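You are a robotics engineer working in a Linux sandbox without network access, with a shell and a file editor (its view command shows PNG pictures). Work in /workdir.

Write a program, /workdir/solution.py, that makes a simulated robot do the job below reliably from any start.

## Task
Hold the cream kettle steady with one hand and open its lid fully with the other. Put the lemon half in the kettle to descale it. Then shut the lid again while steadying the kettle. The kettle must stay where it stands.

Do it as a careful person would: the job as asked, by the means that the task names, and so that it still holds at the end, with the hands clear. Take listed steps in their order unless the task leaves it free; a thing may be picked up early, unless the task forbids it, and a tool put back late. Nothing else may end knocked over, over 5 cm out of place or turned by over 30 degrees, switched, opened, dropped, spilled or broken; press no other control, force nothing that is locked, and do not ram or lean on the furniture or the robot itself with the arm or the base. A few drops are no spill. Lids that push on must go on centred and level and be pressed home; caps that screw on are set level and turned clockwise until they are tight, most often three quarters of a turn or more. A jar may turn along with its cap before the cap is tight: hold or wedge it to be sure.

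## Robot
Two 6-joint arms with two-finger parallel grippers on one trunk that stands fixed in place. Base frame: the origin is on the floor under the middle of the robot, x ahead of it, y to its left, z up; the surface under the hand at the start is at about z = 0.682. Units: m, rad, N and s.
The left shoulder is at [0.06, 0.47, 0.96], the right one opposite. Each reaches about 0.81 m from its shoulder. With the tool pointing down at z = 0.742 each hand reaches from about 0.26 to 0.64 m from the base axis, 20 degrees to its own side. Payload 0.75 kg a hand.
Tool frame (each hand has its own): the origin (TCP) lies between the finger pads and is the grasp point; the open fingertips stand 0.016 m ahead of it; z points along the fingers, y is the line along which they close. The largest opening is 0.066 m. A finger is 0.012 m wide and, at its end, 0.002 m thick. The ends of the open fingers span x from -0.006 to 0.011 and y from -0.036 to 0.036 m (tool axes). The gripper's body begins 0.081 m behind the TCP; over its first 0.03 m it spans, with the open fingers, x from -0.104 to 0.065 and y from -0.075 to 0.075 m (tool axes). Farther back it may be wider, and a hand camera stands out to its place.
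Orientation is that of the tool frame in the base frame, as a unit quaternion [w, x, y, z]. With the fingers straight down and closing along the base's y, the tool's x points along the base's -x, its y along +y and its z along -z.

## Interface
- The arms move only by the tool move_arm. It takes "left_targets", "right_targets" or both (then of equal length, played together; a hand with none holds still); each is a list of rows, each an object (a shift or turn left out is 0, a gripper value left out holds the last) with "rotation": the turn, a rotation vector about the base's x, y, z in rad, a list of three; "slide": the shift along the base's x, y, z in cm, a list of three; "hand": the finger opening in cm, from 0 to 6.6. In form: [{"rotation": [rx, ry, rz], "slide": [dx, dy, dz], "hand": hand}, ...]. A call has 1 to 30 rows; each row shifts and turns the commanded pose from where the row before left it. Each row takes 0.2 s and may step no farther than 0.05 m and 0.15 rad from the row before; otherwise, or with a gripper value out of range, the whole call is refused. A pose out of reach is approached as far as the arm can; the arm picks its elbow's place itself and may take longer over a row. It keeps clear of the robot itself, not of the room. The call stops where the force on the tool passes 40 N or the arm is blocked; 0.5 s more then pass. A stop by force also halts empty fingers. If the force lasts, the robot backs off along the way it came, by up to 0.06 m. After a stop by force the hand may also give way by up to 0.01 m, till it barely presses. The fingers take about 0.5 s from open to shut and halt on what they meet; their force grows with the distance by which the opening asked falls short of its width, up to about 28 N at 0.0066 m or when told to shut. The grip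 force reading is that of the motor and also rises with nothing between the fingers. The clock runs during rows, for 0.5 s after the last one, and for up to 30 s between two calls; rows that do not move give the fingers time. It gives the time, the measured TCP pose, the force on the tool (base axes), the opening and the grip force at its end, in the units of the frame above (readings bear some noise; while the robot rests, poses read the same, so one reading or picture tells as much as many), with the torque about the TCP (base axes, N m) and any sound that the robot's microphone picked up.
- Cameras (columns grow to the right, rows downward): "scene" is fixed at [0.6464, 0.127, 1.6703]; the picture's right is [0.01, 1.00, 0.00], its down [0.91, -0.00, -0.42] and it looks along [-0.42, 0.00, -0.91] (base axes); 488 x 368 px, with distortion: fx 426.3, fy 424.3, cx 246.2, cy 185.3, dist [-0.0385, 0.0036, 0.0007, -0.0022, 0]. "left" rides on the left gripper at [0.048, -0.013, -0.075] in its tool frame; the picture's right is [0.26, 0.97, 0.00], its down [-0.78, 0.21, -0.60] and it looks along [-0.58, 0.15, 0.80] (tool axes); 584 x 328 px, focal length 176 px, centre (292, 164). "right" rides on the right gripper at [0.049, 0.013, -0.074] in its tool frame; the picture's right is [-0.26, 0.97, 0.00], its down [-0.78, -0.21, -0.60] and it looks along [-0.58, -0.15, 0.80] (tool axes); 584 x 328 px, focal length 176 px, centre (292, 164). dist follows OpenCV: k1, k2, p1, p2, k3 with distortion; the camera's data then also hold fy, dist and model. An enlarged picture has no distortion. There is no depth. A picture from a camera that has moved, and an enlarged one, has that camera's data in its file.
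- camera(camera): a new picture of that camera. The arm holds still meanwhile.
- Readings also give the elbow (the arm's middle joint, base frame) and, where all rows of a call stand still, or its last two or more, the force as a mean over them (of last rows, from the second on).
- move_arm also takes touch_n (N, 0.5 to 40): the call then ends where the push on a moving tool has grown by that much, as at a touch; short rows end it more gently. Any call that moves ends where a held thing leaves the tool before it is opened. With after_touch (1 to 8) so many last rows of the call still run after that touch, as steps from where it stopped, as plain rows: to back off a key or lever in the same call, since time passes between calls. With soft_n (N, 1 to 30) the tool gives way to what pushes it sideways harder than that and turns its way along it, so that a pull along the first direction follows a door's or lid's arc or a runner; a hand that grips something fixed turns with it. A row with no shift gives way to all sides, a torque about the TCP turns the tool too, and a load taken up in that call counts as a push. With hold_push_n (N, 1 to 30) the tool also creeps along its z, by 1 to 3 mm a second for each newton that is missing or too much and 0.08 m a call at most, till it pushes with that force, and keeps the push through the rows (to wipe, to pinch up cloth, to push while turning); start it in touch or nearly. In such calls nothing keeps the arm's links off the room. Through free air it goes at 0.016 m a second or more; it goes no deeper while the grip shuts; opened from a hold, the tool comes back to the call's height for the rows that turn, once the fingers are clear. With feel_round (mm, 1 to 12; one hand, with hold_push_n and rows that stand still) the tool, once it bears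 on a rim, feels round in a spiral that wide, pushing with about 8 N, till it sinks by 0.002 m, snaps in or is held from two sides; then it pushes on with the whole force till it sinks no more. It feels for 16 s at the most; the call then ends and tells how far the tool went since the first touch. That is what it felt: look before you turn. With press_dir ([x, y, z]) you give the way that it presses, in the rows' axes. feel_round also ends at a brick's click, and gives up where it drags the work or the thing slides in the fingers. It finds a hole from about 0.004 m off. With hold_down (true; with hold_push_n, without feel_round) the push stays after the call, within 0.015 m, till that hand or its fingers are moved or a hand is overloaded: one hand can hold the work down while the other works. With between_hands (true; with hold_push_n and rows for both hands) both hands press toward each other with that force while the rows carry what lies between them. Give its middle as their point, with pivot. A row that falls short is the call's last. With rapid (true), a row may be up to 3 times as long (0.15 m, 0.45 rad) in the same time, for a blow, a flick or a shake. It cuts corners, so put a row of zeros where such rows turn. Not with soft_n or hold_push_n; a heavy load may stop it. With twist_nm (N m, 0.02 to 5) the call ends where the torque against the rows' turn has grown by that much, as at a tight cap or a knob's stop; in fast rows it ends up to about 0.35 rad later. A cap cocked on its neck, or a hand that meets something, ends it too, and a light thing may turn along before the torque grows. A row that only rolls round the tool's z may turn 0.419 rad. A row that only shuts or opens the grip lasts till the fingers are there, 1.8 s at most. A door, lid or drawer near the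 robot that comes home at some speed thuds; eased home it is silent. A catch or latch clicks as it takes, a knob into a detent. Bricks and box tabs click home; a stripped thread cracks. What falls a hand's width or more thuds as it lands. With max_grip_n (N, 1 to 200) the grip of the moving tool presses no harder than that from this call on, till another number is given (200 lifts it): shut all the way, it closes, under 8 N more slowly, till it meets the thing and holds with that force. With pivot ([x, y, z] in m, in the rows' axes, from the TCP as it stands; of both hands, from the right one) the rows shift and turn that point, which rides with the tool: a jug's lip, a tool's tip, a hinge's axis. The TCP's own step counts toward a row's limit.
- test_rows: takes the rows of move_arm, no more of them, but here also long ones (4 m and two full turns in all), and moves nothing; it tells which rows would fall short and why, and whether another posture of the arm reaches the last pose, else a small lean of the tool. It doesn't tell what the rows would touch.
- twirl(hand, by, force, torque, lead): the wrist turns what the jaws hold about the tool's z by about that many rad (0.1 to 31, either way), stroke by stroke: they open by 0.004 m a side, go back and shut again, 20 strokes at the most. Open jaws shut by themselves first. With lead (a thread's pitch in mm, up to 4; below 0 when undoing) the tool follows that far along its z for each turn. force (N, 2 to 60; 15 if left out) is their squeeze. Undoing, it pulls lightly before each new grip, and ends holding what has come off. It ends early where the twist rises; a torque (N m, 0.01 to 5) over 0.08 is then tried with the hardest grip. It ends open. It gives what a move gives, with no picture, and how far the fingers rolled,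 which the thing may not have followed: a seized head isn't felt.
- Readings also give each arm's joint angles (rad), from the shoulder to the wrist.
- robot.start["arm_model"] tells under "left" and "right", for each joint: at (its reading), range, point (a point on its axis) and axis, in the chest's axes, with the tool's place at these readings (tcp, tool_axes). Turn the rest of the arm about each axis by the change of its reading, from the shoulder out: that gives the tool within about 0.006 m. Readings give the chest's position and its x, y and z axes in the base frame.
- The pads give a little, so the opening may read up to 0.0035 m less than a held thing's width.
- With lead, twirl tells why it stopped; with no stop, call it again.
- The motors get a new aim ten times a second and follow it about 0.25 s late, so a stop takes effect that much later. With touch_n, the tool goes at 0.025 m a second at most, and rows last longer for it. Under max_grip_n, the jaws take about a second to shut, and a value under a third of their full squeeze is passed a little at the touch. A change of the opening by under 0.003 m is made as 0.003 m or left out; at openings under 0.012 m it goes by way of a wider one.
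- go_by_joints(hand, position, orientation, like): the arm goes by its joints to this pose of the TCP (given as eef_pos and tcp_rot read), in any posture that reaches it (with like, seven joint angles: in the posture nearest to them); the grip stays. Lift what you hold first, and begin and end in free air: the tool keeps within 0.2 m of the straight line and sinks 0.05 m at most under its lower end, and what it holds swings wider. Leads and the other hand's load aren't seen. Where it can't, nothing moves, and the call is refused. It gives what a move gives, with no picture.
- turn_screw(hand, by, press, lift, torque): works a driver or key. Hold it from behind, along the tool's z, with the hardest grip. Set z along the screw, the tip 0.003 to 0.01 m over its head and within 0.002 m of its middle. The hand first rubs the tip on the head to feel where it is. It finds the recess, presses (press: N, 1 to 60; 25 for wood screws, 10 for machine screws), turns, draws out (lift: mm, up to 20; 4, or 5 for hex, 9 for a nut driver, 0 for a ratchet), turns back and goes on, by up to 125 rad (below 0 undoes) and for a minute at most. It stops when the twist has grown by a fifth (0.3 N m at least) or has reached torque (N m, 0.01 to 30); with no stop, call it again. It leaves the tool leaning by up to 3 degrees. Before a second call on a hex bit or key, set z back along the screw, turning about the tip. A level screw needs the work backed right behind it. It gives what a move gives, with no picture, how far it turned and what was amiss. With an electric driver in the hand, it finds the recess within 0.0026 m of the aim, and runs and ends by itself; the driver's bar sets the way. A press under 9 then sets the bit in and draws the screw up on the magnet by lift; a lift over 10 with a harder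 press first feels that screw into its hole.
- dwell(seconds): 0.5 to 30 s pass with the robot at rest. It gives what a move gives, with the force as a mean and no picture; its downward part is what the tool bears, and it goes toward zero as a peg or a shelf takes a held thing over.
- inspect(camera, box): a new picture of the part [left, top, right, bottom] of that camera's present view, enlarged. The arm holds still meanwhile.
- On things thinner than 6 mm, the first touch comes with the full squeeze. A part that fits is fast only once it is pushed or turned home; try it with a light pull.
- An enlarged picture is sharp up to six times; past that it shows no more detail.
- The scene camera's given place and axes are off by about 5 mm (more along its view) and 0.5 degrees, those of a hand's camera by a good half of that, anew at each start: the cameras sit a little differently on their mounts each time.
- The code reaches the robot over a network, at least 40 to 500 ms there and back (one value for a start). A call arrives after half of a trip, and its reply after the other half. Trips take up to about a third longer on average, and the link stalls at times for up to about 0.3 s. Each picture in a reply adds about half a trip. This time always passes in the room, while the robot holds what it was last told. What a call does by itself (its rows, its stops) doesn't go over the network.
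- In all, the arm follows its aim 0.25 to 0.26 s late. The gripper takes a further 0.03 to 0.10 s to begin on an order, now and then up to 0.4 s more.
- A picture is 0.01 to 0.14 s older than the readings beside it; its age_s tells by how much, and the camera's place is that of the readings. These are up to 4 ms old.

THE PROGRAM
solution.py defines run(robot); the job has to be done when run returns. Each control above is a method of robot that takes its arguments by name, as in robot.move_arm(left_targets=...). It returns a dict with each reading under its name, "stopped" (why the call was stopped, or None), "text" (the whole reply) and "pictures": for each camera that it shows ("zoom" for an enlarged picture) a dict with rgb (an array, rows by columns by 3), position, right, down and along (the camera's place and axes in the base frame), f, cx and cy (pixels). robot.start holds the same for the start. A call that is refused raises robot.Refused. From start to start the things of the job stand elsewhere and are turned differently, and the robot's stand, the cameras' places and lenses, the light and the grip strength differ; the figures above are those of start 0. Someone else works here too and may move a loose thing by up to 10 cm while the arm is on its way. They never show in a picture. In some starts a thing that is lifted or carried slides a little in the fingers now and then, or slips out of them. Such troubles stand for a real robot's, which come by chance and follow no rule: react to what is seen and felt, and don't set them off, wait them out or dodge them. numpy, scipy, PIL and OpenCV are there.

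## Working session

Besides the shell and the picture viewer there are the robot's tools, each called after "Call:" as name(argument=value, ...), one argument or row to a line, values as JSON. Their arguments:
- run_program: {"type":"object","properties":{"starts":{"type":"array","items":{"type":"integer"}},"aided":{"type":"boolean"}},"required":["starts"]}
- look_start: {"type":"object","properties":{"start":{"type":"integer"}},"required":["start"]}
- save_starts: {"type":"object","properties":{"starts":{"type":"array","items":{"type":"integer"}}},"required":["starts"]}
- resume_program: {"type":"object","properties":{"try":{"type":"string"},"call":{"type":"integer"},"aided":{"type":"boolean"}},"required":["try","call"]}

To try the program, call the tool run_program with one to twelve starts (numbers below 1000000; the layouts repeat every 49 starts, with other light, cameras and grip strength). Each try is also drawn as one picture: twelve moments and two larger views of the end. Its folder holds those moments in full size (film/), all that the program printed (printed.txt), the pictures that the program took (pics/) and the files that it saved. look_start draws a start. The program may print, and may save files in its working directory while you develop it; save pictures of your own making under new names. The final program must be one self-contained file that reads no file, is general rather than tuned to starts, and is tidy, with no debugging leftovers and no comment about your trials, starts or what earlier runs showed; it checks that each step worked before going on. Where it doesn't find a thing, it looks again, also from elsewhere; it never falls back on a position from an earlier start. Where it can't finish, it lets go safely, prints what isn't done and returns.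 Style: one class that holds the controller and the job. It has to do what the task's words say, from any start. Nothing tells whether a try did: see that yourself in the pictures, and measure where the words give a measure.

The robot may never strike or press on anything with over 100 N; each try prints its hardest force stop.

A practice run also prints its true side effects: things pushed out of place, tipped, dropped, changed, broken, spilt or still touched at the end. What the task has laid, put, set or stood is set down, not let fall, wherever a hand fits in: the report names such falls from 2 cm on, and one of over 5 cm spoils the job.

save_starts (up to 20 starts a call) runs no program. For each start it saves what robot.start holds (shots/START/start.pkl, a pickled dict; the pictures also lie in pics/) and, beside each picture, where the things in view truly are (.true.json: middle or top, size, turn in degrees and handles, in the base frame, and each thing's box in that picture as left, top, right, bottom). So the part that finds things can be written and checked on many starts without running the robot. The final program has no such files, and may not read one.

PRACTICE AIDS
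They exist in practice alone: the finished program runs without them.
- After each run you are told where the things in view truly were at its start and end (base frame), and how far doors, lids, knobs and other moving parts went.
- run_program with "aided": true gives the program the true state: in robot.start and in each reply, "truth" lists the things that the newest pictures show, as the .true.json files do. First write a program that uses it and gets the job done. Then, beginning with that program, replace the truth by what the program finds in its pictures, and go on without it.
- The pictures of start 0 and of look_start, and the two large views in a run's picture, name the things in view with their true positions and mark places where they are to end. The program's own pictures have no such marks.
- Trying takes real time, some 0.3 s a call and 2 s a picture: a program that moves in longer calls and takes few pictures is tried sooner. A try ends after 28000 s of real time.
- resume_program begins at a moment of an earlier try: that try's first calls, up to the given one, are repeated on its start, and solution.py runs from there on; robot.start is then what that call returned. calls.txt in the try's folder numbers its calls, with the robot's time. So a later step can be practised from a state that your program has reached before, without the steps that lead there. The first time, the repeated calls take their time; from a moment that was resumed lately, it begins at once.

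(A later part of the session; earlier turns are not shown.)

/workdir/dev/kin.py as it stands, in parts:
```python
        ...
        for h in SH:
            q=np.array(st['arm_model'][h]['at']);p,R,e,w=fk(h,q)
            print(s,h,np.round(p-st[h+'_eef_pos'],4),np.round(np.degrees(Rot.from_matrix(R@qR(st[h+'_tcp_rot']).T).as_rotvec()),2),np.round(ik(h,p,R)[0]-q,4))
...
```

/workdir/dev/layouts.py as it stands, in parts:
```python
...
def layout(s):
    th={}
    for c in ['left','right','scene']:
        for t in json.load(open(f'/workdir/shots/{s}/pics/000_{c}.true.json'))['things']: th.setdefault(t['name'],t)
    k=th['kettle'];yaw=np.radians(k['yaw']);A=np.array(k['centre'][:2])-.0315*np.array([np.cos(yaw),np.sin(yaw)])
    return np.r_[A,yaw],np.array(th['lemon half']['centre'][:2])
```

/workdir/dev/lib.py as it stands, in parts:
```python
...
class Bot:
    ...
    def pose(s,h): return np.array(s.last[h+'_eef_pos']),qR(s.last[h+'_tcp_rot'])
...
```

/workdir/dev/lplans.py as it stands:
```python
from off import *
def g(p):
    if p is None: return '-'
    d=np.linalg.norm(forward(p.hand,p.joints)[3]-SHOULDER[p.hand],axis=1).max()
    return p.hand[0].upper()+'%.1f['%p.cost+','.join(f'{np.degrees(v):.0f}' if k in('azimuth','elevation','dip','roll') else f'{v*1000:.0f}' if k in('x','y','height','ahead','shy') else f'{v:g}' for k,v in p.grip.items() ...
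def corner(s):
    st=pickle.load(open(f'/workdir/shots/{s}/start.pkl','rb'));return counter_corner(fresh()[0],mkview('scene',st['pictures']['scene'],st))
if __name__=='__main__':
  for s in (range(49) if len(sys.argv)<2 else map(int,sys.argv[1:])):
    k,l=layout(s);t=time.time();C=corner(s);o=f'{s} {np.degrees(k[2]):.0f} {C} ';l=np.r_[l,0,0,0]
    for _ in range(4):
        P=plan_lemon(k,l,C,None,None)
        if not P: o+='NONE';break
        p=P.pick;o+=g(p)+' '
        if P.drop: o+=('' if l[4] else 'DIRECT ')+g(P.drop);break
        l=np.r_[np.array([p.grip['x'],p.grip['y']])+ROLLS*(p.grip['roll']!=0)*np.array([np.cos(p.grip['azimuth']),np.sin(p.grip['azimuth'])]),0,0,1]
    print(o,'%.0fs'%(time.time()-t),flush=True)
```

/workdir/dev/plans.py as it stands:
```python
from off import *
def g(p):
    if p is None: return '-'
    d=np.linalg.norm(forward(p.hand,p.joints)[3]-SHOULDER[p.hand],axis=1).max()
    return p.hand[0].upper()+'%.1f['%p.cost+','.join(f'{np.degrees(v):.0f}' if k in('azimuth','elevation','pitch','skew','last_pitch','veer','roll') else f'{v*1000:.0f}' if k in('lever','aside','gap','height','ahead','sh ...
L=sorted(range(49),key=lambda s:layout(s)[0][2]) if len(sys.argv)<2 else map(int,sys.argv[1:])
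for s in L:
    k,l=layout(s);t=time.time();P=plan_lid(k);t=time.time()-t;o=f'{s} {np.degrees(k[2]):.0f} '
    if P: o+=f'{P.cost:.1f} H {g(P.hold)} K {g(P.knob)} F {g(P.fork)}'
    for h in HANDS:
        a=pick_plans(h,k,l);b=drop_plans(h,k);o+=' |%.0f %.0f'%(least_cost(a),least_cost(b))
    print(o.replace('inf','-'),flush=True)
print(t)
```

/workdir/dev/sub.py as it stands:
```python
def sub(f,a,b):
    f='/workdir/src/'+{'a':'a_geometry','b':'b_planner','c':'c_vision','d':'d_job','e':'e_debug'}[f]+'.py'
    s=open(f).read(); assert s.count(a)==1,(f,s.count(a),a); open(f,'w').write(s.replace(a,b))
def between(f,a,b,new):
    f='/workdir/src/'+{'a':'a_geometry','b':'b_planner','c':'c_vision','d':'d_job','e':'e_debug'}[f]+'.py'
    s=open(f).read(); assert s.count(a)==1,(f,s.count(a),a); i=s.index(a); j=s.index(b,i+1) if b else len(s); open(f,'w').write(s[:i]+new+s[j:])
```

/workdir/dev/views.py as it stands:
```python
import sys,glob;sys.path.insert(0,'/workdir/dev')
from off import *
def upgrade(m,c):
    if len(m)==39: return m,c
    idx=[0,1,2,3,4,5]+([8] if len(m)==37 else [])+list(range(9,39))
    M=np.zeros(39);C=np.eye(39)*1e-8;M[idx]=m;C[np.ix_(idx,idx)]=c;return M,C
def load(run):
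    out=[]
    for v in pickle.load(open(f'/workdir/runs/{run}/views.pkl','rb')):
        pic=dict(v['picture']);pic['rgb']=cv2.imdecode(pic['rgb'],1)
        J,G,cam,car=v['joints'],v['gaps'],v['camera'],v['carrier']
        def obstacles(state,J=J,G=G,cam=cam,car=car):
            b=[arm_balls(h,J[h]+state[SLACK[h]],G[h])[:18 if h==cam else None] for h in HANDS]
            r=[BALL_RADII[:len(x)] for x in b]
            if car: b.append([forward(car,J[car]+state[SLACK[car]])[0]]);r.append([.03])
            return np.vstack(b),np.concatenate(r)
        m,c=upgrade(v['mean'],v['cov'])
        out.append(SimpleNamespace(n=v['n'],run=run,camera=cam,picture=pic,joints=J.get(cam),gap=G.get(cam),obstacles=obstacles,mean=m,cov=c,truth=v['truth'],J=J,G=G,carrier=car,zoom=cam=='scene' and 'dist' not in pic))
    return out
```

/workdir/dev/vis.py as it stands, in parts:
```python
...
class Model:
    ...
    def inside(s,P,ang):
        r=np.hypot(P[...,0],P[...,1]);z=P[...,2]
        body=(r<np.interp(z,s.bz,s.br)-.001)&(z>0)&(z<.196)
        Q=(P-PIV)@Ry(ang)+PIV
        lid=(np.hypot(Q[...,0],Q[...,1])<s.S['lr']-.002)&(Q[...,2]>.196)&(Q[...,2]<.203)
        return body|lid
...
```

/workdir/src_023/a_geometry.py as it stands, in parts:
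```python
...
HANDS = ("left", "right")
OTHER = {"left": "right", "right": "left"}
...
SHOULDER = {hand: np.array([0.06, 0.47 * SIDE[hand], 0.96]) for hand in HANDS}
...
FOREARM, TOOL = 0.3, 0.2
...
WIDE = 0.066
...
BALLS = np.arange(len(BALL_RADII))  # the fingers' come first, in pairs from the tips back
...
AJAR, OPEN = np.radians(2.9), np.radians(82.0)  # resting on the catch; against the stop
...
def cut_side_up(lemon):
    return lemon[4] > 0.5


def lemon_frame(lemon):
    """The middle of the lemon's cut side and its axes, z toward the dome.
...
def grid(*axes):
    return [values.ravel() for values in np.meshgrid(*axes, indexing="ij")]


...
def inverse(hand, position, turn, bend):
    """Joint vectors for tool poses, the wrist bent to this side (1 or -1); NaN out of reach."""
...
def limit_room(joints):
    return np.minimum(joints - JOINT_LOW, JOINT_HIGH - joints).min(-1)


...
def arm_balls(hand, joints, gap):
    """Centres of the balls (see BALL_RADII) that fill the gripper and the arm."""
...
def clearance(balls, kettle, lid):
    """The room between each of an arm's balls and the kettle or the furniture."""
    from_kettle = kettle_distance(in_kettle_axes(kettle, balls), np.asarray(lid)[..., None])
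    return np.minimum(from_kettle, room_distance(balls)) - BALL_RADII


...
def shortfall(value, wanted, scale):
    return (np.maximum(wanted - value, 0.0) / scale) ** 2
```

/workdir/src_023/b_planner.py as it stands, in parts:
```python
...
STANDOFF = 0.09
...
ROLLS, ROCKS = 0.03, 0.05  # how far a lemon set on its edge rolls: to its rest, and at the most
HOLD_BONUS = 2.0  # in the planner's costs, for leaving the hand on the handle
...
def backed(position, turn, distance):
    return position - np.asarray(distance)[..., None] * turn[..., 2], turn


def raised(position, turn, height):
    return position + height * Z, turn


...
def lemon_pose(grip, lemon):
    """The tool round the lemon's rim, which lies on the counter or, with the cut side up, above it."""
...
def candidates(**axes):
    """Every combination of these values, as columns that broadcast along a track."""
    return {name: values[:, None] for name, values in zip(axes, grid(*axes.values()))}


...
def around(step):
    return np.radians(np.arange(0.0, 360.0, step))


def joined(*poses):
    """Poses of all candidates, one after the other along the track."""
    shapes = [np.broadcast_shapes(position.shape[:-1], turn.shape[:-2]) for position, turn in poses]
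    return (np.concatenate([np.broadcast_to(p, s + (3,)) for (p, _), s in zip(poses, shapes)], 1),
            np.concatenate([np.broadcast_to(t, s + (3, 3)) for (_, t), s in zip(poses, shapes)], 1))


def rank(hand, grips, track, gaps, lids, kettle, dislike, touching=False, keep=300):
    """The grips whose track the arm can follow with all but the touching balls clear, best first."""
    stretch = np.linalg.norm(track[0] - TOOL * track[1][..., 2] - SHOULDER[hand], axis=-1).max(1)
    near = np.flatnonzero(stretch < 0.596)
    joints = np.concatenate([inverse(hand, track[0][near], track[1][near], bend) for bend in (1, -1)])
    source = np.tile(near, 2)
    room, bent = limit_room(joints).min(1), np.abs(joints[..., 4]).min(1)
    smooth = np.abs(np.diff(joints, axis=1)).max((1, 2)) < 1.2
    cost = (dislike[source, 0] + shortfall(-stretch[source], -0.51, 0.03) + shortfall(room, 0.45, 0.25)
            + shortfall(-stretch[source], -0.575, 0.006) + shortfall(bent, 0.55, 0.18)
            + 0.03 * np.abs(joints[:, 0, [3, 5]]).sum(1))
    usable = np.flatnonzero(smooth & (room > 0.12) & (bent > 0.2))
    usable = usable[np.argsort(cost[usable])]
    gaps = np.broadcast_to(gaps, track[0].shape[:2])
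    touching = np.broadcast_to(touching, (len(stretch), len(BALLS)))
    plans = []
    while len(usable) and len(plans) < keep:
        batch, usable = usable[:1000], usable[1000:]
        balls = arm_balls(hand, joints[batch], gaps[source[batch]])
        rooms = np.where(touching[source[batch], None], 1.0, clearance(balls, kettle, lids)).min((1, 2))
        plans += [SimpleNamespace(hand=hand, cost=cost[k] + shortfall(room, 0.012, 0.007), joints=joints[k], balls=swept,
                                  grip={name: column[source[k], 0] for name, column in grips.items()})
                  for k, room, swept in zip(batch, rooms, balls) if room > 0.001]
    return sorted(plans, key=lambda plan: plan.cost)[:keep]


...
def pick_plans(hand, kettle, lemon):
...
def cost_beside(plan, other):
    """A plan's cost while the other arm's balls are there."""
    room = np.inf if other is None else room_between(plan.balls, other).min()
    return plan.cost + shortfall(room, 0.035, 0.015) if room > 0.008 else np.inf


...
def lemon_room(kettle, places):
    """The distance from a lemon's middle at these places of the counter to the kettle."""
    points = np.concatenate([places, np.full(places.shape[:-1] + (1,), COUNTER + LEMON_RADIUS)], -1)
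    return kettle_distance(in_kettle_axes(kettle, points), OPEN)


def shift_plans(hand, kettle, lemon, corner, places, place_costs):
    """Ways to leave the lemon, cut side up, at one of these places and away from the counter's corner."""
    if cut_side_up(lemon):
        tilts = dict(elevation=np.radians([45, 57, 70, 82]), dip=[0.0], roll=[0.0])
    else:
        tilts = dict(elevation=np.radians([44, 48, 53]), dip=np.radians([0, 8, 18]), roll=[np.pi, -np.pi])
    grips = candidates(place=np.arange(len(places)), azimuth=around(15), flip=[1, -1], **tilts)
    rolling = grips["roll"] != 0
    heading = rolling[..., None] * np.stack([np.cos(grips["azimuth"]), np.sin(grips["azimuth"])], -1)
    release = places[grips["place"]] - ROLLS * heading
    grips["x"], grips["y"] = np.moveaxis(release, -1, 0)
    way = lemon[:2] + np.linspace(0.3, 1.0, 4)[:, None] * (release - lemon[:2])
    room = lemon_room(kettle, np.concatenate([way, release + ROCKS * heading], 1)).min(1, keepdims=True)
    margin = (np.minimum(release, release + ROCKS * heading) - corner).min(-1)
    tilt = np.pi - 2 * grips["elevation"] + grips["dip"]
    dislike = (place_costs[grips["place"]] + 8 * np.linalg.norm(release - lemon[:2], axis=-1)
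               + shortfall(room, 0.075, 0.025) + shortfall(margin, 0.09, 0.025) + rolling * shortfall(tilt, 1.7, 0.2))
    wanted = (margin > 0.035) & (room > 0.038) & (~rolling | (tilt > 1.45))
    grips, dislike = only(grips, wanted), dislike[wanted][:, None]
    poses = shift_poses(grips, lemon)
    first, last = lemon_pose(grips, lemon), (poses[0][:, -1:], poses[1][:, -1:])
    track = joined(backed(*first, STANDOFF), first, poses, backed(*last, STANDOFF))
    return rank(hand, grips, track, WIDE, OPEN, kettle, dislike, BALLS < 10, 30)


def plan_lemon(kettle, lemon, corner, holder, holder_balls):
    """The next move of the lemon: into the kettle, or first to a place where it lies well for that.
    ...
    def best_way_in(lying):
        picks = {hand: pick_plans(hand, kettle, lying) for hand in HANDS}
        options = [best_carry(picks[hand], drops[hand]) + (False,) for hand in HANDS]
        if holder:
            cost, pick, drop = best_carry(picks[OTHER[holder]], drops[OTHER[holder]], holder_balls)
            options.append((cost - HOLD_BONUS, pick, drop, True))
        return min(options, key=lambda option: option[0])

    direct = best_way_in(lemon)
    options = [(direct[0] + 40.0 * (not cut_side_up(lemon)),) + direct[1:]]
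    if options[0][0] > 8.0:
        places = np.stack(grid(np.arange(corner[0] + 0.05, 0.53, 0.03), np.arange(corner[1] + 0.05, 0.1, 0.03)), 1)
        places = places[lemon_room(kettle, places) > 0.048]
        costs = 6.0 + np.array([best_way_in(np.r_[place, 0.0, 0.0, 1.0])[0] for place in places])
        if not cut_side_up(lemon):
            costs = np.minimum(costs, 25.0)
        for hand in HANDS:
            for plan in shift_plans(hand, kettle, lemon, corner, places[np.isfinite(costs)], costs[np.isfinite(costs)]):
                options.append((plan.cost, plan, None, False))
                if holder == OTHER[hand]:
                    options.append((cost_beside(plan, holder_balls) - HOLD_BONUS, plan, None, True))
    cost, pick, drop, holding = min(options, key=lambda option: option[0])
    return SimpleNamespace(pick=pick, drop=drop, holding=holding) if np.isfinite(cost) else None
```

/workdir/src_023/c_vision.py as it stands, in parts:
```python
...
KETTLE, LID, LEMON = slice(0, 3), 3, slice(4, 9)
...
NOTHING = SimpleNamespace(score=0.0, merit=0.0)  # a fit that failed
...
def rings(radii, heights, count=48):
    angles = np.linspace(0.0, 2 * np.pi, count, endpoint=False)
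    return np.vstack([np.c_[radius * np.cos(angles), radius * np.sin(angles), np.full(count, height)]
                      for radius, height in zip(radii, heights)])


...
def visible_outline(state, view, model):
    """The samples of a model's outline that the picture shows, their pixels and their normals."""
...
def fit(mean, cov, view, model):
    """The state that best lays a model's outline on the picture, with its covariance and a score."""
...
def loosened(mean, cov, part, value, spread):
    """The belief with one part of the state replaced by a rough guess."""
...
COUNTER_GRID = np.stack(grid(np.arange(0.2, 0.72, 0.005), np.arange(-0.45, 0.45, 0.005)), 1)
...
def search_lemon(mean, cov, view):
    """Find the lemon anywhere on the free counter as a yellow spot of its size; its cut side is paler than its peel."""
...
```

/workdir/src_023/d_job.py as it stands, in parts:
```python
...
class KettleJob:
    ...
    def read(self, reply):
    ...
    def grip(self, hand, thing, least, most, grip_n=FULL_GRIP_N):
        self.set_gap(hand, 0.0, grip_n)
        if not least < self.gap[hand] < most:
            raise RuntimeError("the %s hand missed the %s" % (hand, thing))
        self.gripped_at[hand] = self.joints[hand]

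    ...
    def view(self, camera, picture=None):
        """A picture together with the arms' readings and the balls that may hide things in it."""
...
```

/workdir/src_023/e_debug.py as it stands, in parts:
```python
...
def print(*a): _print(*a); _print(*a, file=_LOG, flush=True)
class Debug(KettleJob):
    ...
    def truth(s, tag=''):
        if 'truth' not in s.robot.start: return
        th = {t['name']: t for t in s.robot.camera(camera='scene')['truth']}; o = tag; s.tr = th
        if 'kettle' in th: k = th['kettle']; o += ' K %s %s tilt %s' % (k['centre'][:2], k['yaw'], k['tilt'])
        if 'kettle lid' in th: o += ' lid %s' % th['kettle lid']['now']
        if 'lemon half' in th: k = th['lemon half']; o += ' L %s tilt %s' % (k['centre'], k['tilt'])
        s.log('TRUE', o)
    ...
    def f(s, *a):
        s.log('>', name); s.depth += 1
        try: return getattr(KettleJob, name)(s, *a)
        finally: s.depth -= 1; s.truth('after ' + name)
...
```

View /tmp/a.png

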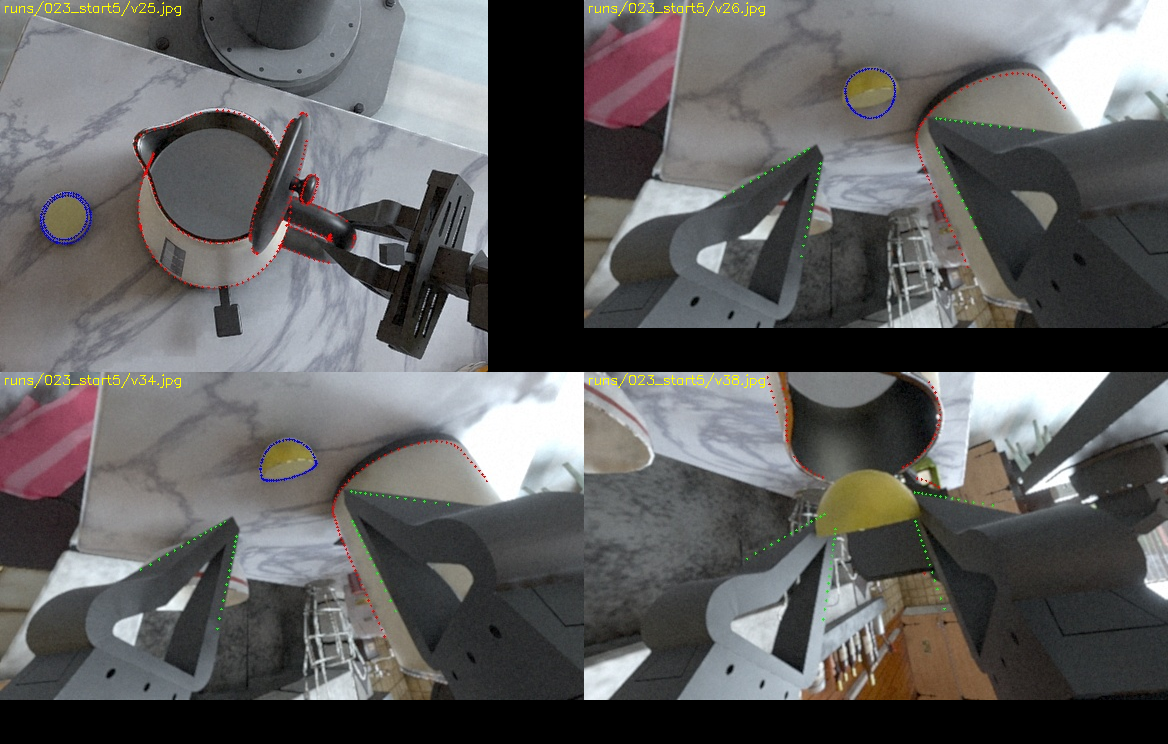

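```bash
cd /workdir && python - <<'EOF'
import sys;sys.path.insert(0,'/workdir/dev')
from sub import *
between('c','    up = np.median(inside','def counter_corner','''    pale = np.median(inside[:, spot]) - np.median(outside[:, spot]) < 1.15
    guesses = [] if pale else [([0.0, 0.0, 0.0], 1e-4)]
    if pale or view.camera != "scene":
        guesses += [(lean, 0.15) for lean in np.r_[[Z], rings([0.45], [1.0], 6)]]
    fits = [fit(*loosened(mean, cov, LEMON, np.r_[COUNTER_GRID[spot].mean(0), lean], [0.008, 0.008, spread, spread, 1e-4]),
                view, lemon_outline) for lean, spread in guesses]
    return max(fits, key=lambda found: found.merit)


''')
EOF
cat > dev/t_sl.py <<'EOF'
from views import *
A={}
for r in sorted(glob.glob('/workdir/runs/%s_*'%sys.argv[1])):
    for v in load(r.split('/')[-1]):
        if v.carrier or not v.truth or 'lemon half' not in v.truth: continue
        t=v.truth['lemon half'];up=int(t['tilt']>90);c=np.array(t['centre']);m=v.mean.copy();m[LEMON]=[c[0],c[1],0,0,up]
        if c[2]>.705 or len(visible_outline(m,v,lemon_outline)[0])<50: continue
        t0=time.time();f=search_lemon(v.mean,v.cov,v);t0=time.time()-t0;e=np.linalg.norm(f.mean[4:6]-c[:2])*1e3 if f.score else -1
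        tl=np.degrees(np.arccos(lemon_frame(f.mean[LEMON])[1][2,2])) if f.score else 0
        if not f.score or f.score<.4 or round(f.mean[8])!=up or abs(tl-t['tilt'])>14: print(r[-11:],v.n,v.camera,v.zoom,up,'%.2f'%f.score,f.score and f.mean[LEMON],c,'%.0f/%d'%(tl,t['tilt']),'%.1fs'%t0)
        A.setdefault((up,v.camera,v.zoom),[]).append(f.score)
for k,a in A.items(): print(k,len(a),np.percentile(a,[0,10,50,100]).round(2))
EOF
cat > dev/t_moved.py <<'EOF'
from lplans import *
def chain(k,l,C):
    o='';n=0
    for _ in range(4):
        P=plan_lemon(k,l,C,None,None)
        if not P: return o+'NONE'
        p=P.pick;o+=g(p)+' '
        if P.drop: return o+('' if l[4] else 'DIRECT ')+g(P.drop)
        l=np.r_[np.array([p.grip['x'],p.grip['y']])+ROLLS*(p.grip['roll']!=0)*np.array([np.cos(p.grip['azimuth']),np.sin(p.grip['azimuth'])]),0,0,l[4] or p.grip['roll']!=0]
    return o+'LOOP'
def moved(s,n):
    k,l0=layout(s);C=corner(s);rng=np.random.default_rng(s);out=[]
    while len(out)<n:
        a=rng.uniform(0,6.283);l=l0+rng.uniform(.05,.1)*np.array([np.cos(a),np.sin(a)])
        if (l-C).min()>.025 and lemon_room(k,l[None])[0]>.032 and l[0]<C[0]+.34: out.append(l)
    return k,C,out
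if __name__=='__main__':
  for s in map(int,sys.argv[1:]):
    k,C,L=moved(s,3)
    for i,l in enumerate(L): print(s,i,'%.0f'%np.degrees(k[2]),k[:2],l,'room %.0f'%(1e3*lemon_room(k,l[None])[0]),chain(k,np.r_[l,0,0,0],C),flush=True)
EOF
timeout 560 python dev/t_sl.py 023 > /tmp/sl.txt & timeout 560 python dev/t_moved.py $(seq 0 24) > /tmp/m0.txt; wait; cat /tmp/sl.txt; wc -l /tmp/m0.txt; grep -E "NONE|DIRECT|LOOP" /tmp/m0.txt
```

```text
/023_start0 21 scene True 1 0.61 [ 0.349 -0.033 -0.183 -0.142  1.   ] [ 0.356 -0.047  0.697] 167/147 1.1s
/023_start0 22 scene True 1 0.58 [ 0.349 -0.033 -0.197 -0.179  1.   ] [ 0.356 -0.047  0.697] 165/147 1.0s
/023_start0 23 left False 1 0.69 [ 0.342 -0.04  -0.237 -0.159  1.   ] [ 0.356 -0.047  0.697] 164/147 1.3s
/023_start0 24 left False 1 0.63 [ 0.347 -0.034 -0.204 -0.19   1.   ] [ 0.356 -0.047  0.697] 164/147 1.4s
/023_start0 25 left False 1 0.59 [ 0.347 -0.034 -0.195 -0.19   1.   ] [ 0.356 -0.047  0.697] 164/147 1.4s
/023_start1 13 right False 0 0.65 [ 0.404 -0.245 -0.229  0.482  1.   ] [ 0.399 -0.261  0.695] 150/0 1.3s
/023_start1 23 scene False 1 0.69 [ 0.425 -0.198 -0.25  -0.103  1.   ] [ 0.417 -0.197  0.697] 165/148 1.0s
/023_start1 24 scene True 1 0.64 [ 0.423 -0.197 -0.019 -0.2    1.   ] [ 0.417 -0.197  0.697] 168/148 1.3s
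/023_start1 27 right False 1 0.75 [ 0.422 -0.197 -0.037 -0.228  1.   ] [ 0.417 -0.197  0.697] 167/148 1.6s
/023_start1 28 right False 1 0.73 [ 0.423 -0.197 -0.059 -0.264  1.   ] [ 0.417 -0.197  0.697] 165/148 1.6s
023_start12 26 scene True 1 0.68 [ 0.472 -0.25  -0.027  0.005  1.   ] [ 0.472 -0.261  0.695] 178/164 1.1s
023_start12 29 right False 1 0.62 [ 0.473 -0.25   0.033 -0.011  1.   ] [ 0.472 -0.261  0.695] 178/164 1.3s
023_start12 30 right False 1 0.59 [ 0.473 -0.25   0.032 -0.015  1.   ] [ 0.472 -0.261  0.695] 178/164 1.3s
023_start15 27 scene True 1 0.75 [ 0.337 -0.086 -0.158  0.163  1.   ] [ 0.335 -0.098  0.696] 167/149 1.1s
023_start15 29 left False 1 0.52 [ 0.342 -0.089 -0.222  0.076  1.   ] [ 0.335 -0.098  0.696] 167/149 1.3s
023_start15 30 left False 1 0.50 [ 0.34  -0.09  -0.188  0.098  1.   ] [ 0.335 -0.098  0.696] 168/149 1.4s
023_start15 31 left False 1 0.47 [ 0.34  -0.089  0.06   0.812  1.   ] [ 0.335 -0.098  0.696] 133/149 1.4s
023_start19 45 right False 1 0.58 [ 0.361 -0.187  0.053  0.13   1.   ] [ 0.356 -0.194  0.696] 172/156 1.4s
023_start19 46 right False 1 0.54 [ 0.36  -0.189  0.058  0.142  1.   ] [ 0.356 -0.194  0.696] 171/156 1.4s
023_start19 47 right False 1 0.50 [ 0.359 -0.189  0.083  0.153  1.   ] [ 0.356 -0.194  0.696] 170/156 1.4s
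023_start44 26 scene False 1 0.66 [ 0.467 -0.091 -0.111  0.52   1.   ] [ 0.469 -0.104  0.695] 150/173 1.0s
023_start48 25 scene False 1 0.73 [ 0.463 -0.111 -0.135 -0.079  1.   ] [ 0.446 -0.112  0.697] 171/146 1.0s
023_start48 26 scene True 1 0.72 [ 0.462 -0.11  -0.078  0.072  1.   ] [ 0.446 -0.112  0.697] 174/146 1.4s
023_start48 28 right False 1 0.57 [ 0.466 -0.108  0.035  0.214  1.   ] [ 0.446 -0.112  0.697] 168/146 1.6s
023_start48 29 right False 1 0.56 [ 0.463 -0.109  0.022  0.205  1.   ] [ 0.446 -0.112  0.697] 168/146 1.5s
023_start48 30 right False 1 0.53 [ 0.462 -0.108  0.02   0.219  1.   ] [ 0.446 -0.112  0.697] 167/146 1.4s
/023_start5 23 scene False 1 0.68 [ 0.536 -0.13  -0.082  0.033  1.   ] [ 0.529 -0.149  0.697] 175/146 0.9s
/023_start5 24 scene True 1 0.61 [ 0.535 -0.131  0.129 -0.037  1.   ] [ 0.529 -0.149  0.697] 172/146 1.3s
/023_start5 25 scene True 1 0.69 [ 0.535 -0.131  0.143 -0.083  1.   ] [ 0.529 -0.149  0.697] 171/146 1.2s
/023_start5 27 scene False 1 0.68 [ 0.536 -0.13  -0.301  0.064  1.   ] [ 0.526 -0.138  0.697] 162/146 0.9s
/023_start5 29 scene True 1 0.69 [ 0.535 -0.132  0.143 -0.082  1.   ] [ 0.526 -0.138  0.697] 171/146 1.1s
/023_start5 31 scene False 1 0.70 [ 0.536 -0.131 -0.084  0.029  1.   ] [ 0.526 -0.138  0.697] 175/146 0.9s
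/023_start5 32 scene True 1 0.63 [ 0.535 -0.131  0.135 -0.033  1.   ] [ 0.526 -0.138  0.697] 172/146 1.2s
/023_start5 33 scene True 1 0.68 [ 0.535 -0.132  0.147 -0.069  1.   ] [ 0.526 -0.138  0.697] 171/146 1.1s
/023_start7 20 scene False 1 0.76 [ 0.361 -0.099  0.09   0.097  1.   ] [ 0.349 -0.113  0.697] 172/145 0.9s
/023_start7 21 scene True 1 0.76 [ 0.36  -0.099  0.016 -0.18   1.   ] [ 0.349 -0.113  0.697] 170/145 1.2s
/023_start7 23 right False 1 0.63 [ 0.372 -0.1   -0.165  0.277  1.   ] [ 0.349 -0.113  0.697] 162/145 1.4s
/023_start7 24 right False 1 0.65 [ 0.361 -0.1   -0.151  0.262  1.   ] [ 0.349 -0.113  0.697] 163/145 1.5s
/023_start7 25 right False 1 0.63 [ 0.36  -0.1   -0.141  0.236  1.   ] [ 0.349 -0.113  0.697] 164/145 1.5s
(0, 'scene', True) 43 [0.57 0.59 0.64 0.71]
(0, 'scene', False) 29 [0.58 0.62 0.67 0.7 ]
(0, 'right', False) 55 [0.57 0.63 0.69 0.82]
(1, 'scene', False) 13 [0.6  0.66 0.68 0.76]
(1, 'scene', True) 21 [0.58 0.61 0.68 0.76]
(1, 'left', False) 9 [0.47 0.5  0.58 0.69]
(1, 'right', False) 26 [0.41 0.52 0.58 0.75]
(0, 'left', False) 4 [0.41 0.46 0.61 0.74]
75 /tmp/m0.txt
22 1 -154 [0.435 0.163] [0.588 0.009] room 140 NONE
```

```bash
cd /workdir && python - <<'EOF'
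import sys;sys.path.insert(0,'/workdir/dev')
from sub import *
between('c','    guesses = [] if pale','def counter_corner','''
    def fitted(lean, spread):
        guess = np.r_[COUNTER_GRID[spot].mean(0), lean]
        return fit(*loosened(mean, cov, LEMON, guess, [0.008, 0.008, spread, spread, 1e-4]), view, lemon_outline)

    on_face = NOTHING if pale else fitted([0.0, 0.0, 0.0], 1e-4)
    if on_face.score > 0.55:
        return on_face
    on_peel = max((fitted(lean, 0.15) for lean in np.r_[[Z], rings([0.45], [1.0], 6)]), key=lambda found: found.merit)
    return on_peel if 0.75 * on_peel.merit > on_face.merit else on_face


''')
sub('b','''def shift_plans(hand, kettle, lemon, corner, places, place_costs):
    """Ways to leave the lemon, cut side up, at one of these places and away from the counter's corner."""
    if cut_side_up(lemon):
        tilts = dict(elevation=np.radians([45, 57, 70, 82]), dip=[0.0], roll=[0.0])
    else:
        tilts = dict(elevation=np.radians([44, 48, 53]), dip=np.radians([0, 8, 18]), roll=[np.pi, -np.pi])
    grips = candidates(place=np.arange(len(places)), azimuth=around(15), flip=[1, -1], **tilts)
    rolling = grips["roll"] != 0
    heading = rolling[..., None] * np.stack(''','''def shift_plans(hand, kettle, lemon, corner, places, place_costs, rolling):
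    """Ways to leave the lemon, turned over or not, at one of these places and away from the counter's corner."""
    if rolling:
        tilts = dict(elevation=np.radians([44, 48, 53]), dip=np.radians([0, 8, 18]), roll=[np.pi, -np.pi])
    else:
        tilts = dict(elevation=np.radians([35, 45, 57, 70, 82]), dip=[0.0], roll=[0.0])
    grips = candidates(place=np.arange(len(places)), azimuth=around(15), flip=[1, -1], **tilts)
    heading = rolling * np.stack(''')
sub('b','''    dislike = (place_costs[grips["place"]] + 8 * np.linalg.norm(release - lemon[:2], axis=-1)
               + shortfall(room, 0.075, 0.025) + shortfall(margin, 0.09, 0.025) + rolling * shortfall(tilt, 1.7, 0.2))
    wanted = (margin > 0.035) & (room > 0.038) & (~rolling | (tilt > 1.45))
''','''    length = np.linalg.norm(release - lemon[:2], axis=-1)
    dislike = (place_costs[grips["place"]] + 8 * length + shortfall(room, 0.075, 0.025)
               + shortfall(margin, 0.09, 0.025) + rolling * shortfall(tilt, 1.7, 0.2))
    wanted = (margin > 0.035) & (room > 0.038) & (tilt > 1.45 if rolling else length > 0.03)
''')
between('b','    direct = best_way_in(lemon)','    cost, pick, drop, holding','''    pinched = not cut_side_up(lemon)
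    direct = best_way_in(lemon)
    options = [(direct[0] + 40.0 * pinched,) + direct[1:]]
    if options[0][0] > 8.0:
        places = np.stack(grid(np.arange(corner[0] + 0.05, 0.53, 0.03), np.arange(corner[1] + 0.05, 0.1, 0.03)), 1)
        places = places[lemon_room(kettle, places) > 0.048]
        costs = 6.0 + np.array([best_way_in(np.r_[place, 0.0, 0.0, 1.0])[0] for place in places])
        costs = np.minimum(costs, (costs + 12.0 + 60.0 * cdist(places, places)).min(1))
        for rolling, surcharge in [(True, 0.0), (False, 45.0)] if pinched else [(False, 0.0)]:
            if min(option[0] for option in options) < surcharge:
                break
            for hand in HANDS:
                for plan in shift_plans(hand, kettle, lemon, corner, places, costs + surcharge, rolling):
                    options.append((plan.cost, plan, None, False))
                    if holder == OTHER[hand]:
                        options.append((cost_beside(plan, holder_balls) - HOLD_BONUS, plan, None, True))
''')
EOF
cat > /tmp/t40.py <<'EOF'
import sys;sys.path.insert(0,'/workdir/dev')
from t_moved import *
print(chain(layout(40)[0],np.r_[.602,-.089,0,0,0],corner(40)))
print(chain(layout(22)[0],np.r_[.588,.009,0,0,0],corner(22)))
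EOF
python /tmp/t40.py; timeout 540 python dev/t_sl.py 023 > /tmp/sl.txt & timeout 540 python dev/t_moved.py $(seq 25 48) > /tmp/m1.txt; wait; grep -v " 1 0\.[4-9].* 1\.   \]" /tmp/sl.txt; wc -l /tmp/m1.txt; grep -E "NONE|DIRECT|LOOP" /tmp/m1.txt
```

```text
NONE
NONE
(0, 'scene', True) 43 [0.57 0.59 0.64 0.71]
(0, 'scene', False) 29 [0.58 0.62 0.67 0.7 ]
(0, 'right', False) 55 [0.57 0.63 0.69 0.82]
(1, 'scene', False) 13 [0.6  0.66 0.68 0.76]
(1, 'scene', True) 21 [0.58 0.61 0.68 0.76]
(1, 'left', False) 9 [0.47 0.5  0.58 0.69]
(1, 'right', False) 26 [0.41 0.52 0.58 0.75]
(0, 'left', False) 4 [0.41 0.46 0.61 0.74]
72 /tmp/m1.txt
36 0 152 [0.451 0.149] [ 0.53  -0.003] room 94 NONE
```

```bash
cd /workdir && cat > /tmp/t40.py <<'EOF'
import sys;sys.path.insert(0,'/workdir/dev')
from t_moved import *
for s,l in ((40,[.602,-.089]),(22,[.588,.009]),(36,[.53,-.003])):
    k=layout(s)[0];l=np.r_[l,0,0,0];C=corner(s);print(s,k,C)
    for h in HANDS:
        print(h,[g(p) for p in pick_plans(h,k,l)[:5]])
        grips=candidates(azimuth=around(10),elevation=np.radians([25,30,35,40,44,57]),flip=[1,-1]);pose=lemon_pose(grips,l)
        d=np.linalg.norm(pose[0]-TOOL*pose[1][...,2]-SHOULDER[h],axis=-1);print('  min stretch',d.min())
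        P=rank(h,grips,joined(backed(*pose,STANDOFF),pose),WIDE,OPEN,k,0*grips['flip'],BALLS<10);print('  low',[g(p) for p in P[:6]])
EOF
python /tmp/t40.py
```

```text
40 [ 0.429  0.102 -1.693] [ 0.33  -0.184]
left []
  min stretch 0.6191227797121797
  low []
right []
  min stretch 0.5096513453683872
  low []
22 [ 0.435  0.163 -2.688] [ 0.286 -0.196]
left []
  min stretch 0.5448318689147043
  low []
right []
  min stretch 0.5562526640395645
  low []
36 [0.451 0.149 2.653] [ 0.27  -0.204]
left []
  min stretch 0.5136288835701263
  low []
right []
  min stretch 0.5096682544935062
  low []
```

```bash
cd /workdir && cat > /tmp/t40.py <<'EOF'
import sys;sys.path.insert(0,'/workdir/dev')
from t_moved import *
for s,l in ((40,[.602,-.089]),(22,[.588,.009]),(36,[.53,-.003])):
    k=layout(s)[0];l=np.r_[l,0,0,0];C=corner(s);print(s,k,C);h='right'
    for el in (35,44,57,65):
      for az in (190,205,220,235,250,265):
        G={'azimuth':np.radians([[az]]),'elevation':np.radians([[el]]),'flip':np.array([[1]])};pose=lemon_pose(G,l)
        tr=joined(backed(*pose,STANDOFF),backed(*pose,.05),pose,raised(*pose,.06))
        d=np.linalg.norm(tr[0]-TOOL*tr[1][...,2]-SHOULDER[h],axis=-1).max()
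        if d>.596: continue
        q=inverse(h,*tr,1)[0];b=arm_balls(h,q,WIDE);c=clearance(b,k,OPEN)[:,6:]
        print('  ',el,az,'%.3f'%d,'bend',q[:,4].round(2),'jump %.2f'%np.abs(np.diff(q,axis=0)).max(),'lim %.2f %.2f'%(limit_room(q).min(),limit_room(inverse(h,*tr,-1)).min()),'clear %.0f ball %d'%(1e3*c.min(),c.min(0).argmin()+6))
EOF
python /tmp/t40.py
```

```text
40 [ 0.429  0.102 -1.693] [ 0.33  -0.184]
   35 190 0.536 bend [0.56 0.52 0.47 0.46] jump 0.25 lim 0.05 0.05 clear 4 ball 28
   35 205 0.520 bend [0.42 0.37 0.28 0.24] jump 0.27 lim 0.10 0.10 clear 4 ball 28
   35 220 0.517 bend [0.4  0.34 0.25 0.18] jump 0.27 lim 0.10 0.10 clear 3 ball 9
   35 235 0.529 bend [0.5  0.45 0.39 0.38] jump 0.26 lim 0.07 0.07 clear -6 ball 13
   35 250 0.554 bend [0.7  0.66 0.63 0.64] jump 0.24 lim -0.01 -0.01 clear -21 ball 18
   35 265 0.588 bend [0.97 0.94 0.92 0.94] jump 0.26 lim -0.16 -0.16 clear -21 ball 18
   44 190 0.547 bend [0.44 0.43 0.43 0.46] jump 0.25 lim 0.06 0.06 clear 14 ball 6
   44 205 0.533 bend [0.19 0.18 0.17 0.21] jump 0.46 lim 0.11 0.11 clear 10 ball 9
   44 220 0.531 bend [0.12 0.1  0.08 0.13] jump 0.89 lim 0.12 0.12 clear 0 ball 9
   44 235 0.541 bend [0.35 0.34 0.33 0.37] jump 0.25 lim 0.09 0.09 clear -11 ball 17
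   44 250 0.562 bend [0.63 0.61 0.6  0.64] jump 0.24 lim 0.01 0.01 clear -21 ball 18
   44 265 0.592 bend [0.94 0.91 0.92 0.95] jump 0.27 lim -0.14 -0.14 clear -21 ball 18
   57 190 0.572 bend [0.58 0.58 0.62 0.68] jump 0.24 lim 0.02 0.02 clear 15 ball 9
   57 205 0.562 bend [0.41 0.42 0.47 0.54] jump 0.24 lim 0.06 0.06 clear 5 ball 9
   57 220 0.560 bend [0.38 0.39 0.44 0.52] jump 0.24 lim 0.07 0.02 clear -6 ball 17
   57 235 0.568 bend [0.51 0.51 0.55 0.62] jump 0.24 lim 0.04 0.04 clear -20 ball 18
   57 250 0.583 bend [0.73 0.72 0.76 0.81] jump 0.25 lim -0.04 -0.04 clear -21 ball 18
   65 190 0.592 bend [0.8  0.8  0.85 0.92] jump 0.27 lim -0.07 -0.07 clear 11 ball 13
   65 205 0.584 bend [0.69 0.69 0.74 0.82] jump 0.25 lim -0.02 -0.02 clear -1 ball 17
   65 220 0.583 bend [0.67 0.67 0.73 0.8 ] jump 0.25 lim -0.01 -0.03 clear -13 ball 17
   65 235 0.589 bend [0.75 0.75 0.8  0.87] jump 0.26 lim -0.05 -0.05 clear -21 ball 18
22 [ 0.435  0.163 -2.688] [ 0.286 -0.196]
   35 205 0.574 bend [0.39 0.35 0.32 0.33] jump 0.45 lim -0.09 -0.09 clear 4 ball 28
   35 220 0.565 bend [0.25 0.17 0.05 0.05] jump 1.10 lim -0.05 -0.05 clear 4 ball 28
   35 235 0.570 bend [0.33 0.28 0.24 0.25] jump 0.55 lim -0.07 -0.07 clear 4 ball 28
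   35 250 0.589 bend [0.56 0.54 0.54 0.55] jump 0.39 lim -0.17 -0.17 clear -12 ball 18
   44 205 0.587 bend [0.33 0.35 0.43 0.47] jump 0.38 lim -0.11 -0.11 clear 14 ball 6
   44 220 0.579 bend [0.07 0.13 0.26 0.31] jump 0.36 lim -0.07 -0.07 clear 14 ball 6
   44 235 0.584 bend [0.25 0.27 0.36 0.4 ] jump 0.37 lim -0.09 -0.09 clear 3 ball 17
36 [0.451 0.149 2.653] [ 0.27  -0.204]
   35 190 0.554 bend [0.69 0.66 0.63 0.63] jump 0.25 lim -0.00 -0.00 clear 4 ball 28
   35 205 0.529 bend [0.5  0.45 0.39 0.38] jump 0.26 lim 0.07 0.07 clear 4 ball 28
   35 220 0.517 bend [0.4  0.34 0.24 0.18] jump 0.27 lim 0.09 0.10 clear 4 ball 28
   35 235 0.520 bend [0.42 0.37 0.28 0.24] jump 0.27 lim 0.10 0.10 clear 4 ball 28
   35 250 0.536 bend [0.56 0.52 0.47 0.46] jump 0.25 lim 0.05 0.05 clear 4 ball 28
   35 265 0.565 bend [0.78 0.75 0.72 0.74] jump 0.24 lim -0.05 -0.05 clear 4 ball 28
   44 190 0.562 bend [0.62 0.61 0.6  0.64] jump 0.24 lim 0.01 0.01 clear 12 ball 27
   44 205 0.541 bend [0.35 0.34 0.33 0.36] jump 0.25 lim 0.09 0.09 clear 14 ball 6
   44 220 0.531 bend [0.12 0.1  0.08 0.13] jump 0.90 lim 0.12 0.12 clear 14 ball 6
   44 235 0.533 bend [0.2  0.18 0.17 0.21] jump 0.46 lim 0.11 0.11 clear 14 ball 6
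   44 250 0.547 bend [0.45 0.43 0.43 0.46] jump 0.25 lim 0.06 0.06 clear 14 ball 6
   44 265 0.572 bend [0.73 0.71 0.71 0.74] jump 0.24 lim -0.03 -0.03 clear 14 ball 6
   57 190 0.583 bend [0.73 0.72 0.76 0.81] jump 0.25 lim -0.04 -0.04 clear 12 ball 27
   57 205 0.568 bend [0.51 0.51 0.55 0.62] jump 0.24 lim 0.04 0.04 clear 19 ball 6
   57 220 0.560 bend [0.38 0.39 0.44 0.52] jump 0.24 lim 0.07 0.02 clear 19 ball 6
   57 235 0.562 bend [0.41 0.42 0.47 0.54] jump 0.24 lim 0.06 0.06 clear 19 ball 6
   57 250 0.572 bend [0.58 0.58 0.62 0.68] jump 0.24 lim 0.02 0.02 clear 19 ball 6
   57 265 0.590 bend [0.82 0.81 0.85 0.9 ] jump 0.26 lim -0.08 -0.08 clear 19 ball 6
   65 205 0.589 bend [0.75 0.75 0.8  0.87] jump 0.26 lim -0.05 -0.05 clear 21 ball 6
   65 220 0.583 bend [0.67 0.67 0.73 0.8 ] jump 0.25 lim -0.01 -0.03 clear 21 ball 6
   65 235 0.585 bend [0.69 0.69 0.74 0.82] jump 0.25 lim -0.02 -0.02 clear 21 ball 7
   65 250 0.592 bend [0.8  0.8  0.85 0.92] jump 0.27 lim -0.07 -0.07 clear 21 ball 6
```

```bash
cd /workdir && python - <<'EOF'
import sys,pickle;sys.path.insert(0,'/workdir/dev')
from sub import *
sub('b','''            + shortfall(-stretch[source], -0.575, 0.006) + shortfall(bent, 0.55, 0.18)
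''','''            + shortfall(-stretch[source], -0.575, 0.006) + shortfall(room, 0.12, 0.03) + shortfall(bent, 0.55, 0.18)
''')
sub('b','(room > 0.12) & (bent > 0.2)','(room > 0.03) & (bent > 0.2)')
st=pickle.load(open('shots/0/start.pkl','rb'));m=st['arm_model']['right'];print([j['range'] for j in (m['joints'] if 'joints' in m else m)])
EOF
cat > /tmp/t40.py <<'EOF'
import sys;sys.path.insert(0,'/workdir/dev')
from t_moved import *
for s,l in ((40,[.602,-.089]),(22,[.588,.009]),(36,[.53,-.003])): print(chain(layout(s)[0],np.r_[l,0,0,0],corner(s)))
EOF
python /tmp/t40.py
python - <<'EOF'
s=open('/workdir/dev/plans.py').read()
i=s.index("    for h in HANDS:");j=s.index("    print(o.replace")
open('/workdir/dev/plans.py','w').write(s[:i]+s[j:].replace("print(t)\n",""))
EOF
(python dev/plans.py $(seq 0 24) > /tmp/p0.txt & python dev/plans.py $(seq 25 48) > /tmp/p1.txt; wait); sort -k3 -n -r /tmp/p0.txt /tmp/p1.txt | head -16;  awk 'NF<3' /tmp/p0.txt /tmp/p1.txt
```

```text
R38.5[195,1,44,0,180,469,-96]541 R16.8[240,1,35,0,0,380,-74]401 L5.5[150,44,1]526 L1.0[180,70,-1,0,8,3,0]519
NONE
R20.0[210,1,44,0,180,436,-79]536 R0.4[270,57,1]451 R6.0[110,15,1,24,8,12,0]554
35 -4 42.7 H L15.5[10,105,24,-1,0,6]584 K R8.4[252,22,0,1]576 F R14.8[38,34,15,0,60,55,0,58,-1]582
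25 -13 26.5 H L5.7[10,105,24,-1,0,6]544 K R6.0[264,22,0,1]557 F R10.8[38,50,15,0,60,55,0,50,-1]552
3 16 22.5 H L2.5[8,90,24,-1,0,-3]520 K R3.9[240,30,0,1]562 F R12.2[46,34,15,15,60,55,0,50,-1]576
16 80 20.0 H L1.0[16,15,36,1,0,-3]486 K R3.1[132,30,0,1]543 F R11.9[46,-34,15,-0,-60,55,-0,58,1]555
20 -5 18.6 H L2.4[8,90,24,-1,0,-3]517 K R3.7[264,22,0,1]548 F R8.5[38,34,15,0,60,55,0,58,-1]562
38 101 16.4 H L1.0[16,352,36,1,0,-3]395 K R2.9[108,30,0,1]556 F R8.5[38,-12,30,-15,-30,55,-0,58,-1]571
32 15 14.8 H L1.3[6,75,12,1,0,-3]489 K R1.6[204,38,0,1]543 F R7.9[38,0,30,15,30,55,0,58,1]571
43 98 13.9 H L1.0[16,0,36,1,0,-3]414 K R1.9[108,30,0,1]544 F R7.1[38,-12,30,-15,-30,55,-0,58,-1]558
27 -48 13.2 H R7.4[16,285,12,1,0,6]553 K L0.0[192,78,0,1]487 F L1.8[38,-12,42,0,0,55,18,50,-1]455
23 75 12.8 H L0.9[10,0,48,1,0,-3]389 K R0.5[192,38,0,1]526 F R7.4[46,-12,15,-15,-60,55,-0,58,1]540
39 5 12.2 H L1.2[6,75,12,1,0,-3]475 K R1.4[264,30,0,1]540 F R5.5[38,24,15,15,60,55,0,58,1]538
33 -2 11.8 H R4.6[10,255,12,-1,0,6]521 K L0.1[120,55,0,1]513 F L3.0[38,-12,42,-15,-0,55,-18,50,1]525
1 3 11.3 H L2.3[8,90,24,-1,0,-3]510 K R0.7[264,30,0,1]526 F R4.3[38,24,30,0,30,55,0,58,1]534
10 98 10.8 H L1.0[16,352,36,1,0,-3]307 K R0.4[168,38,0,1]526 F R5.4[38,-0,30,-15,-30,55,-0,58,-1]540
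19 -95 10.3 H R0.9[16,0,12,1,0,-3]419 K L0.4[204,38,0,1]518 F L5.1[38,12,42,15,30,55,0,50,-1]550
13 7 10.3 H L2.1[8,82,36,-1,0,-3]530 K R0.2[204,38,0,1]503 F R3.9[38,12,42,15,30,55,0,50,-1]529
2 -18 Traceback (most recent call last):
  File "<stdin>", line 7, in <module>
TypeError: string indices must be integers, not 'str'
```

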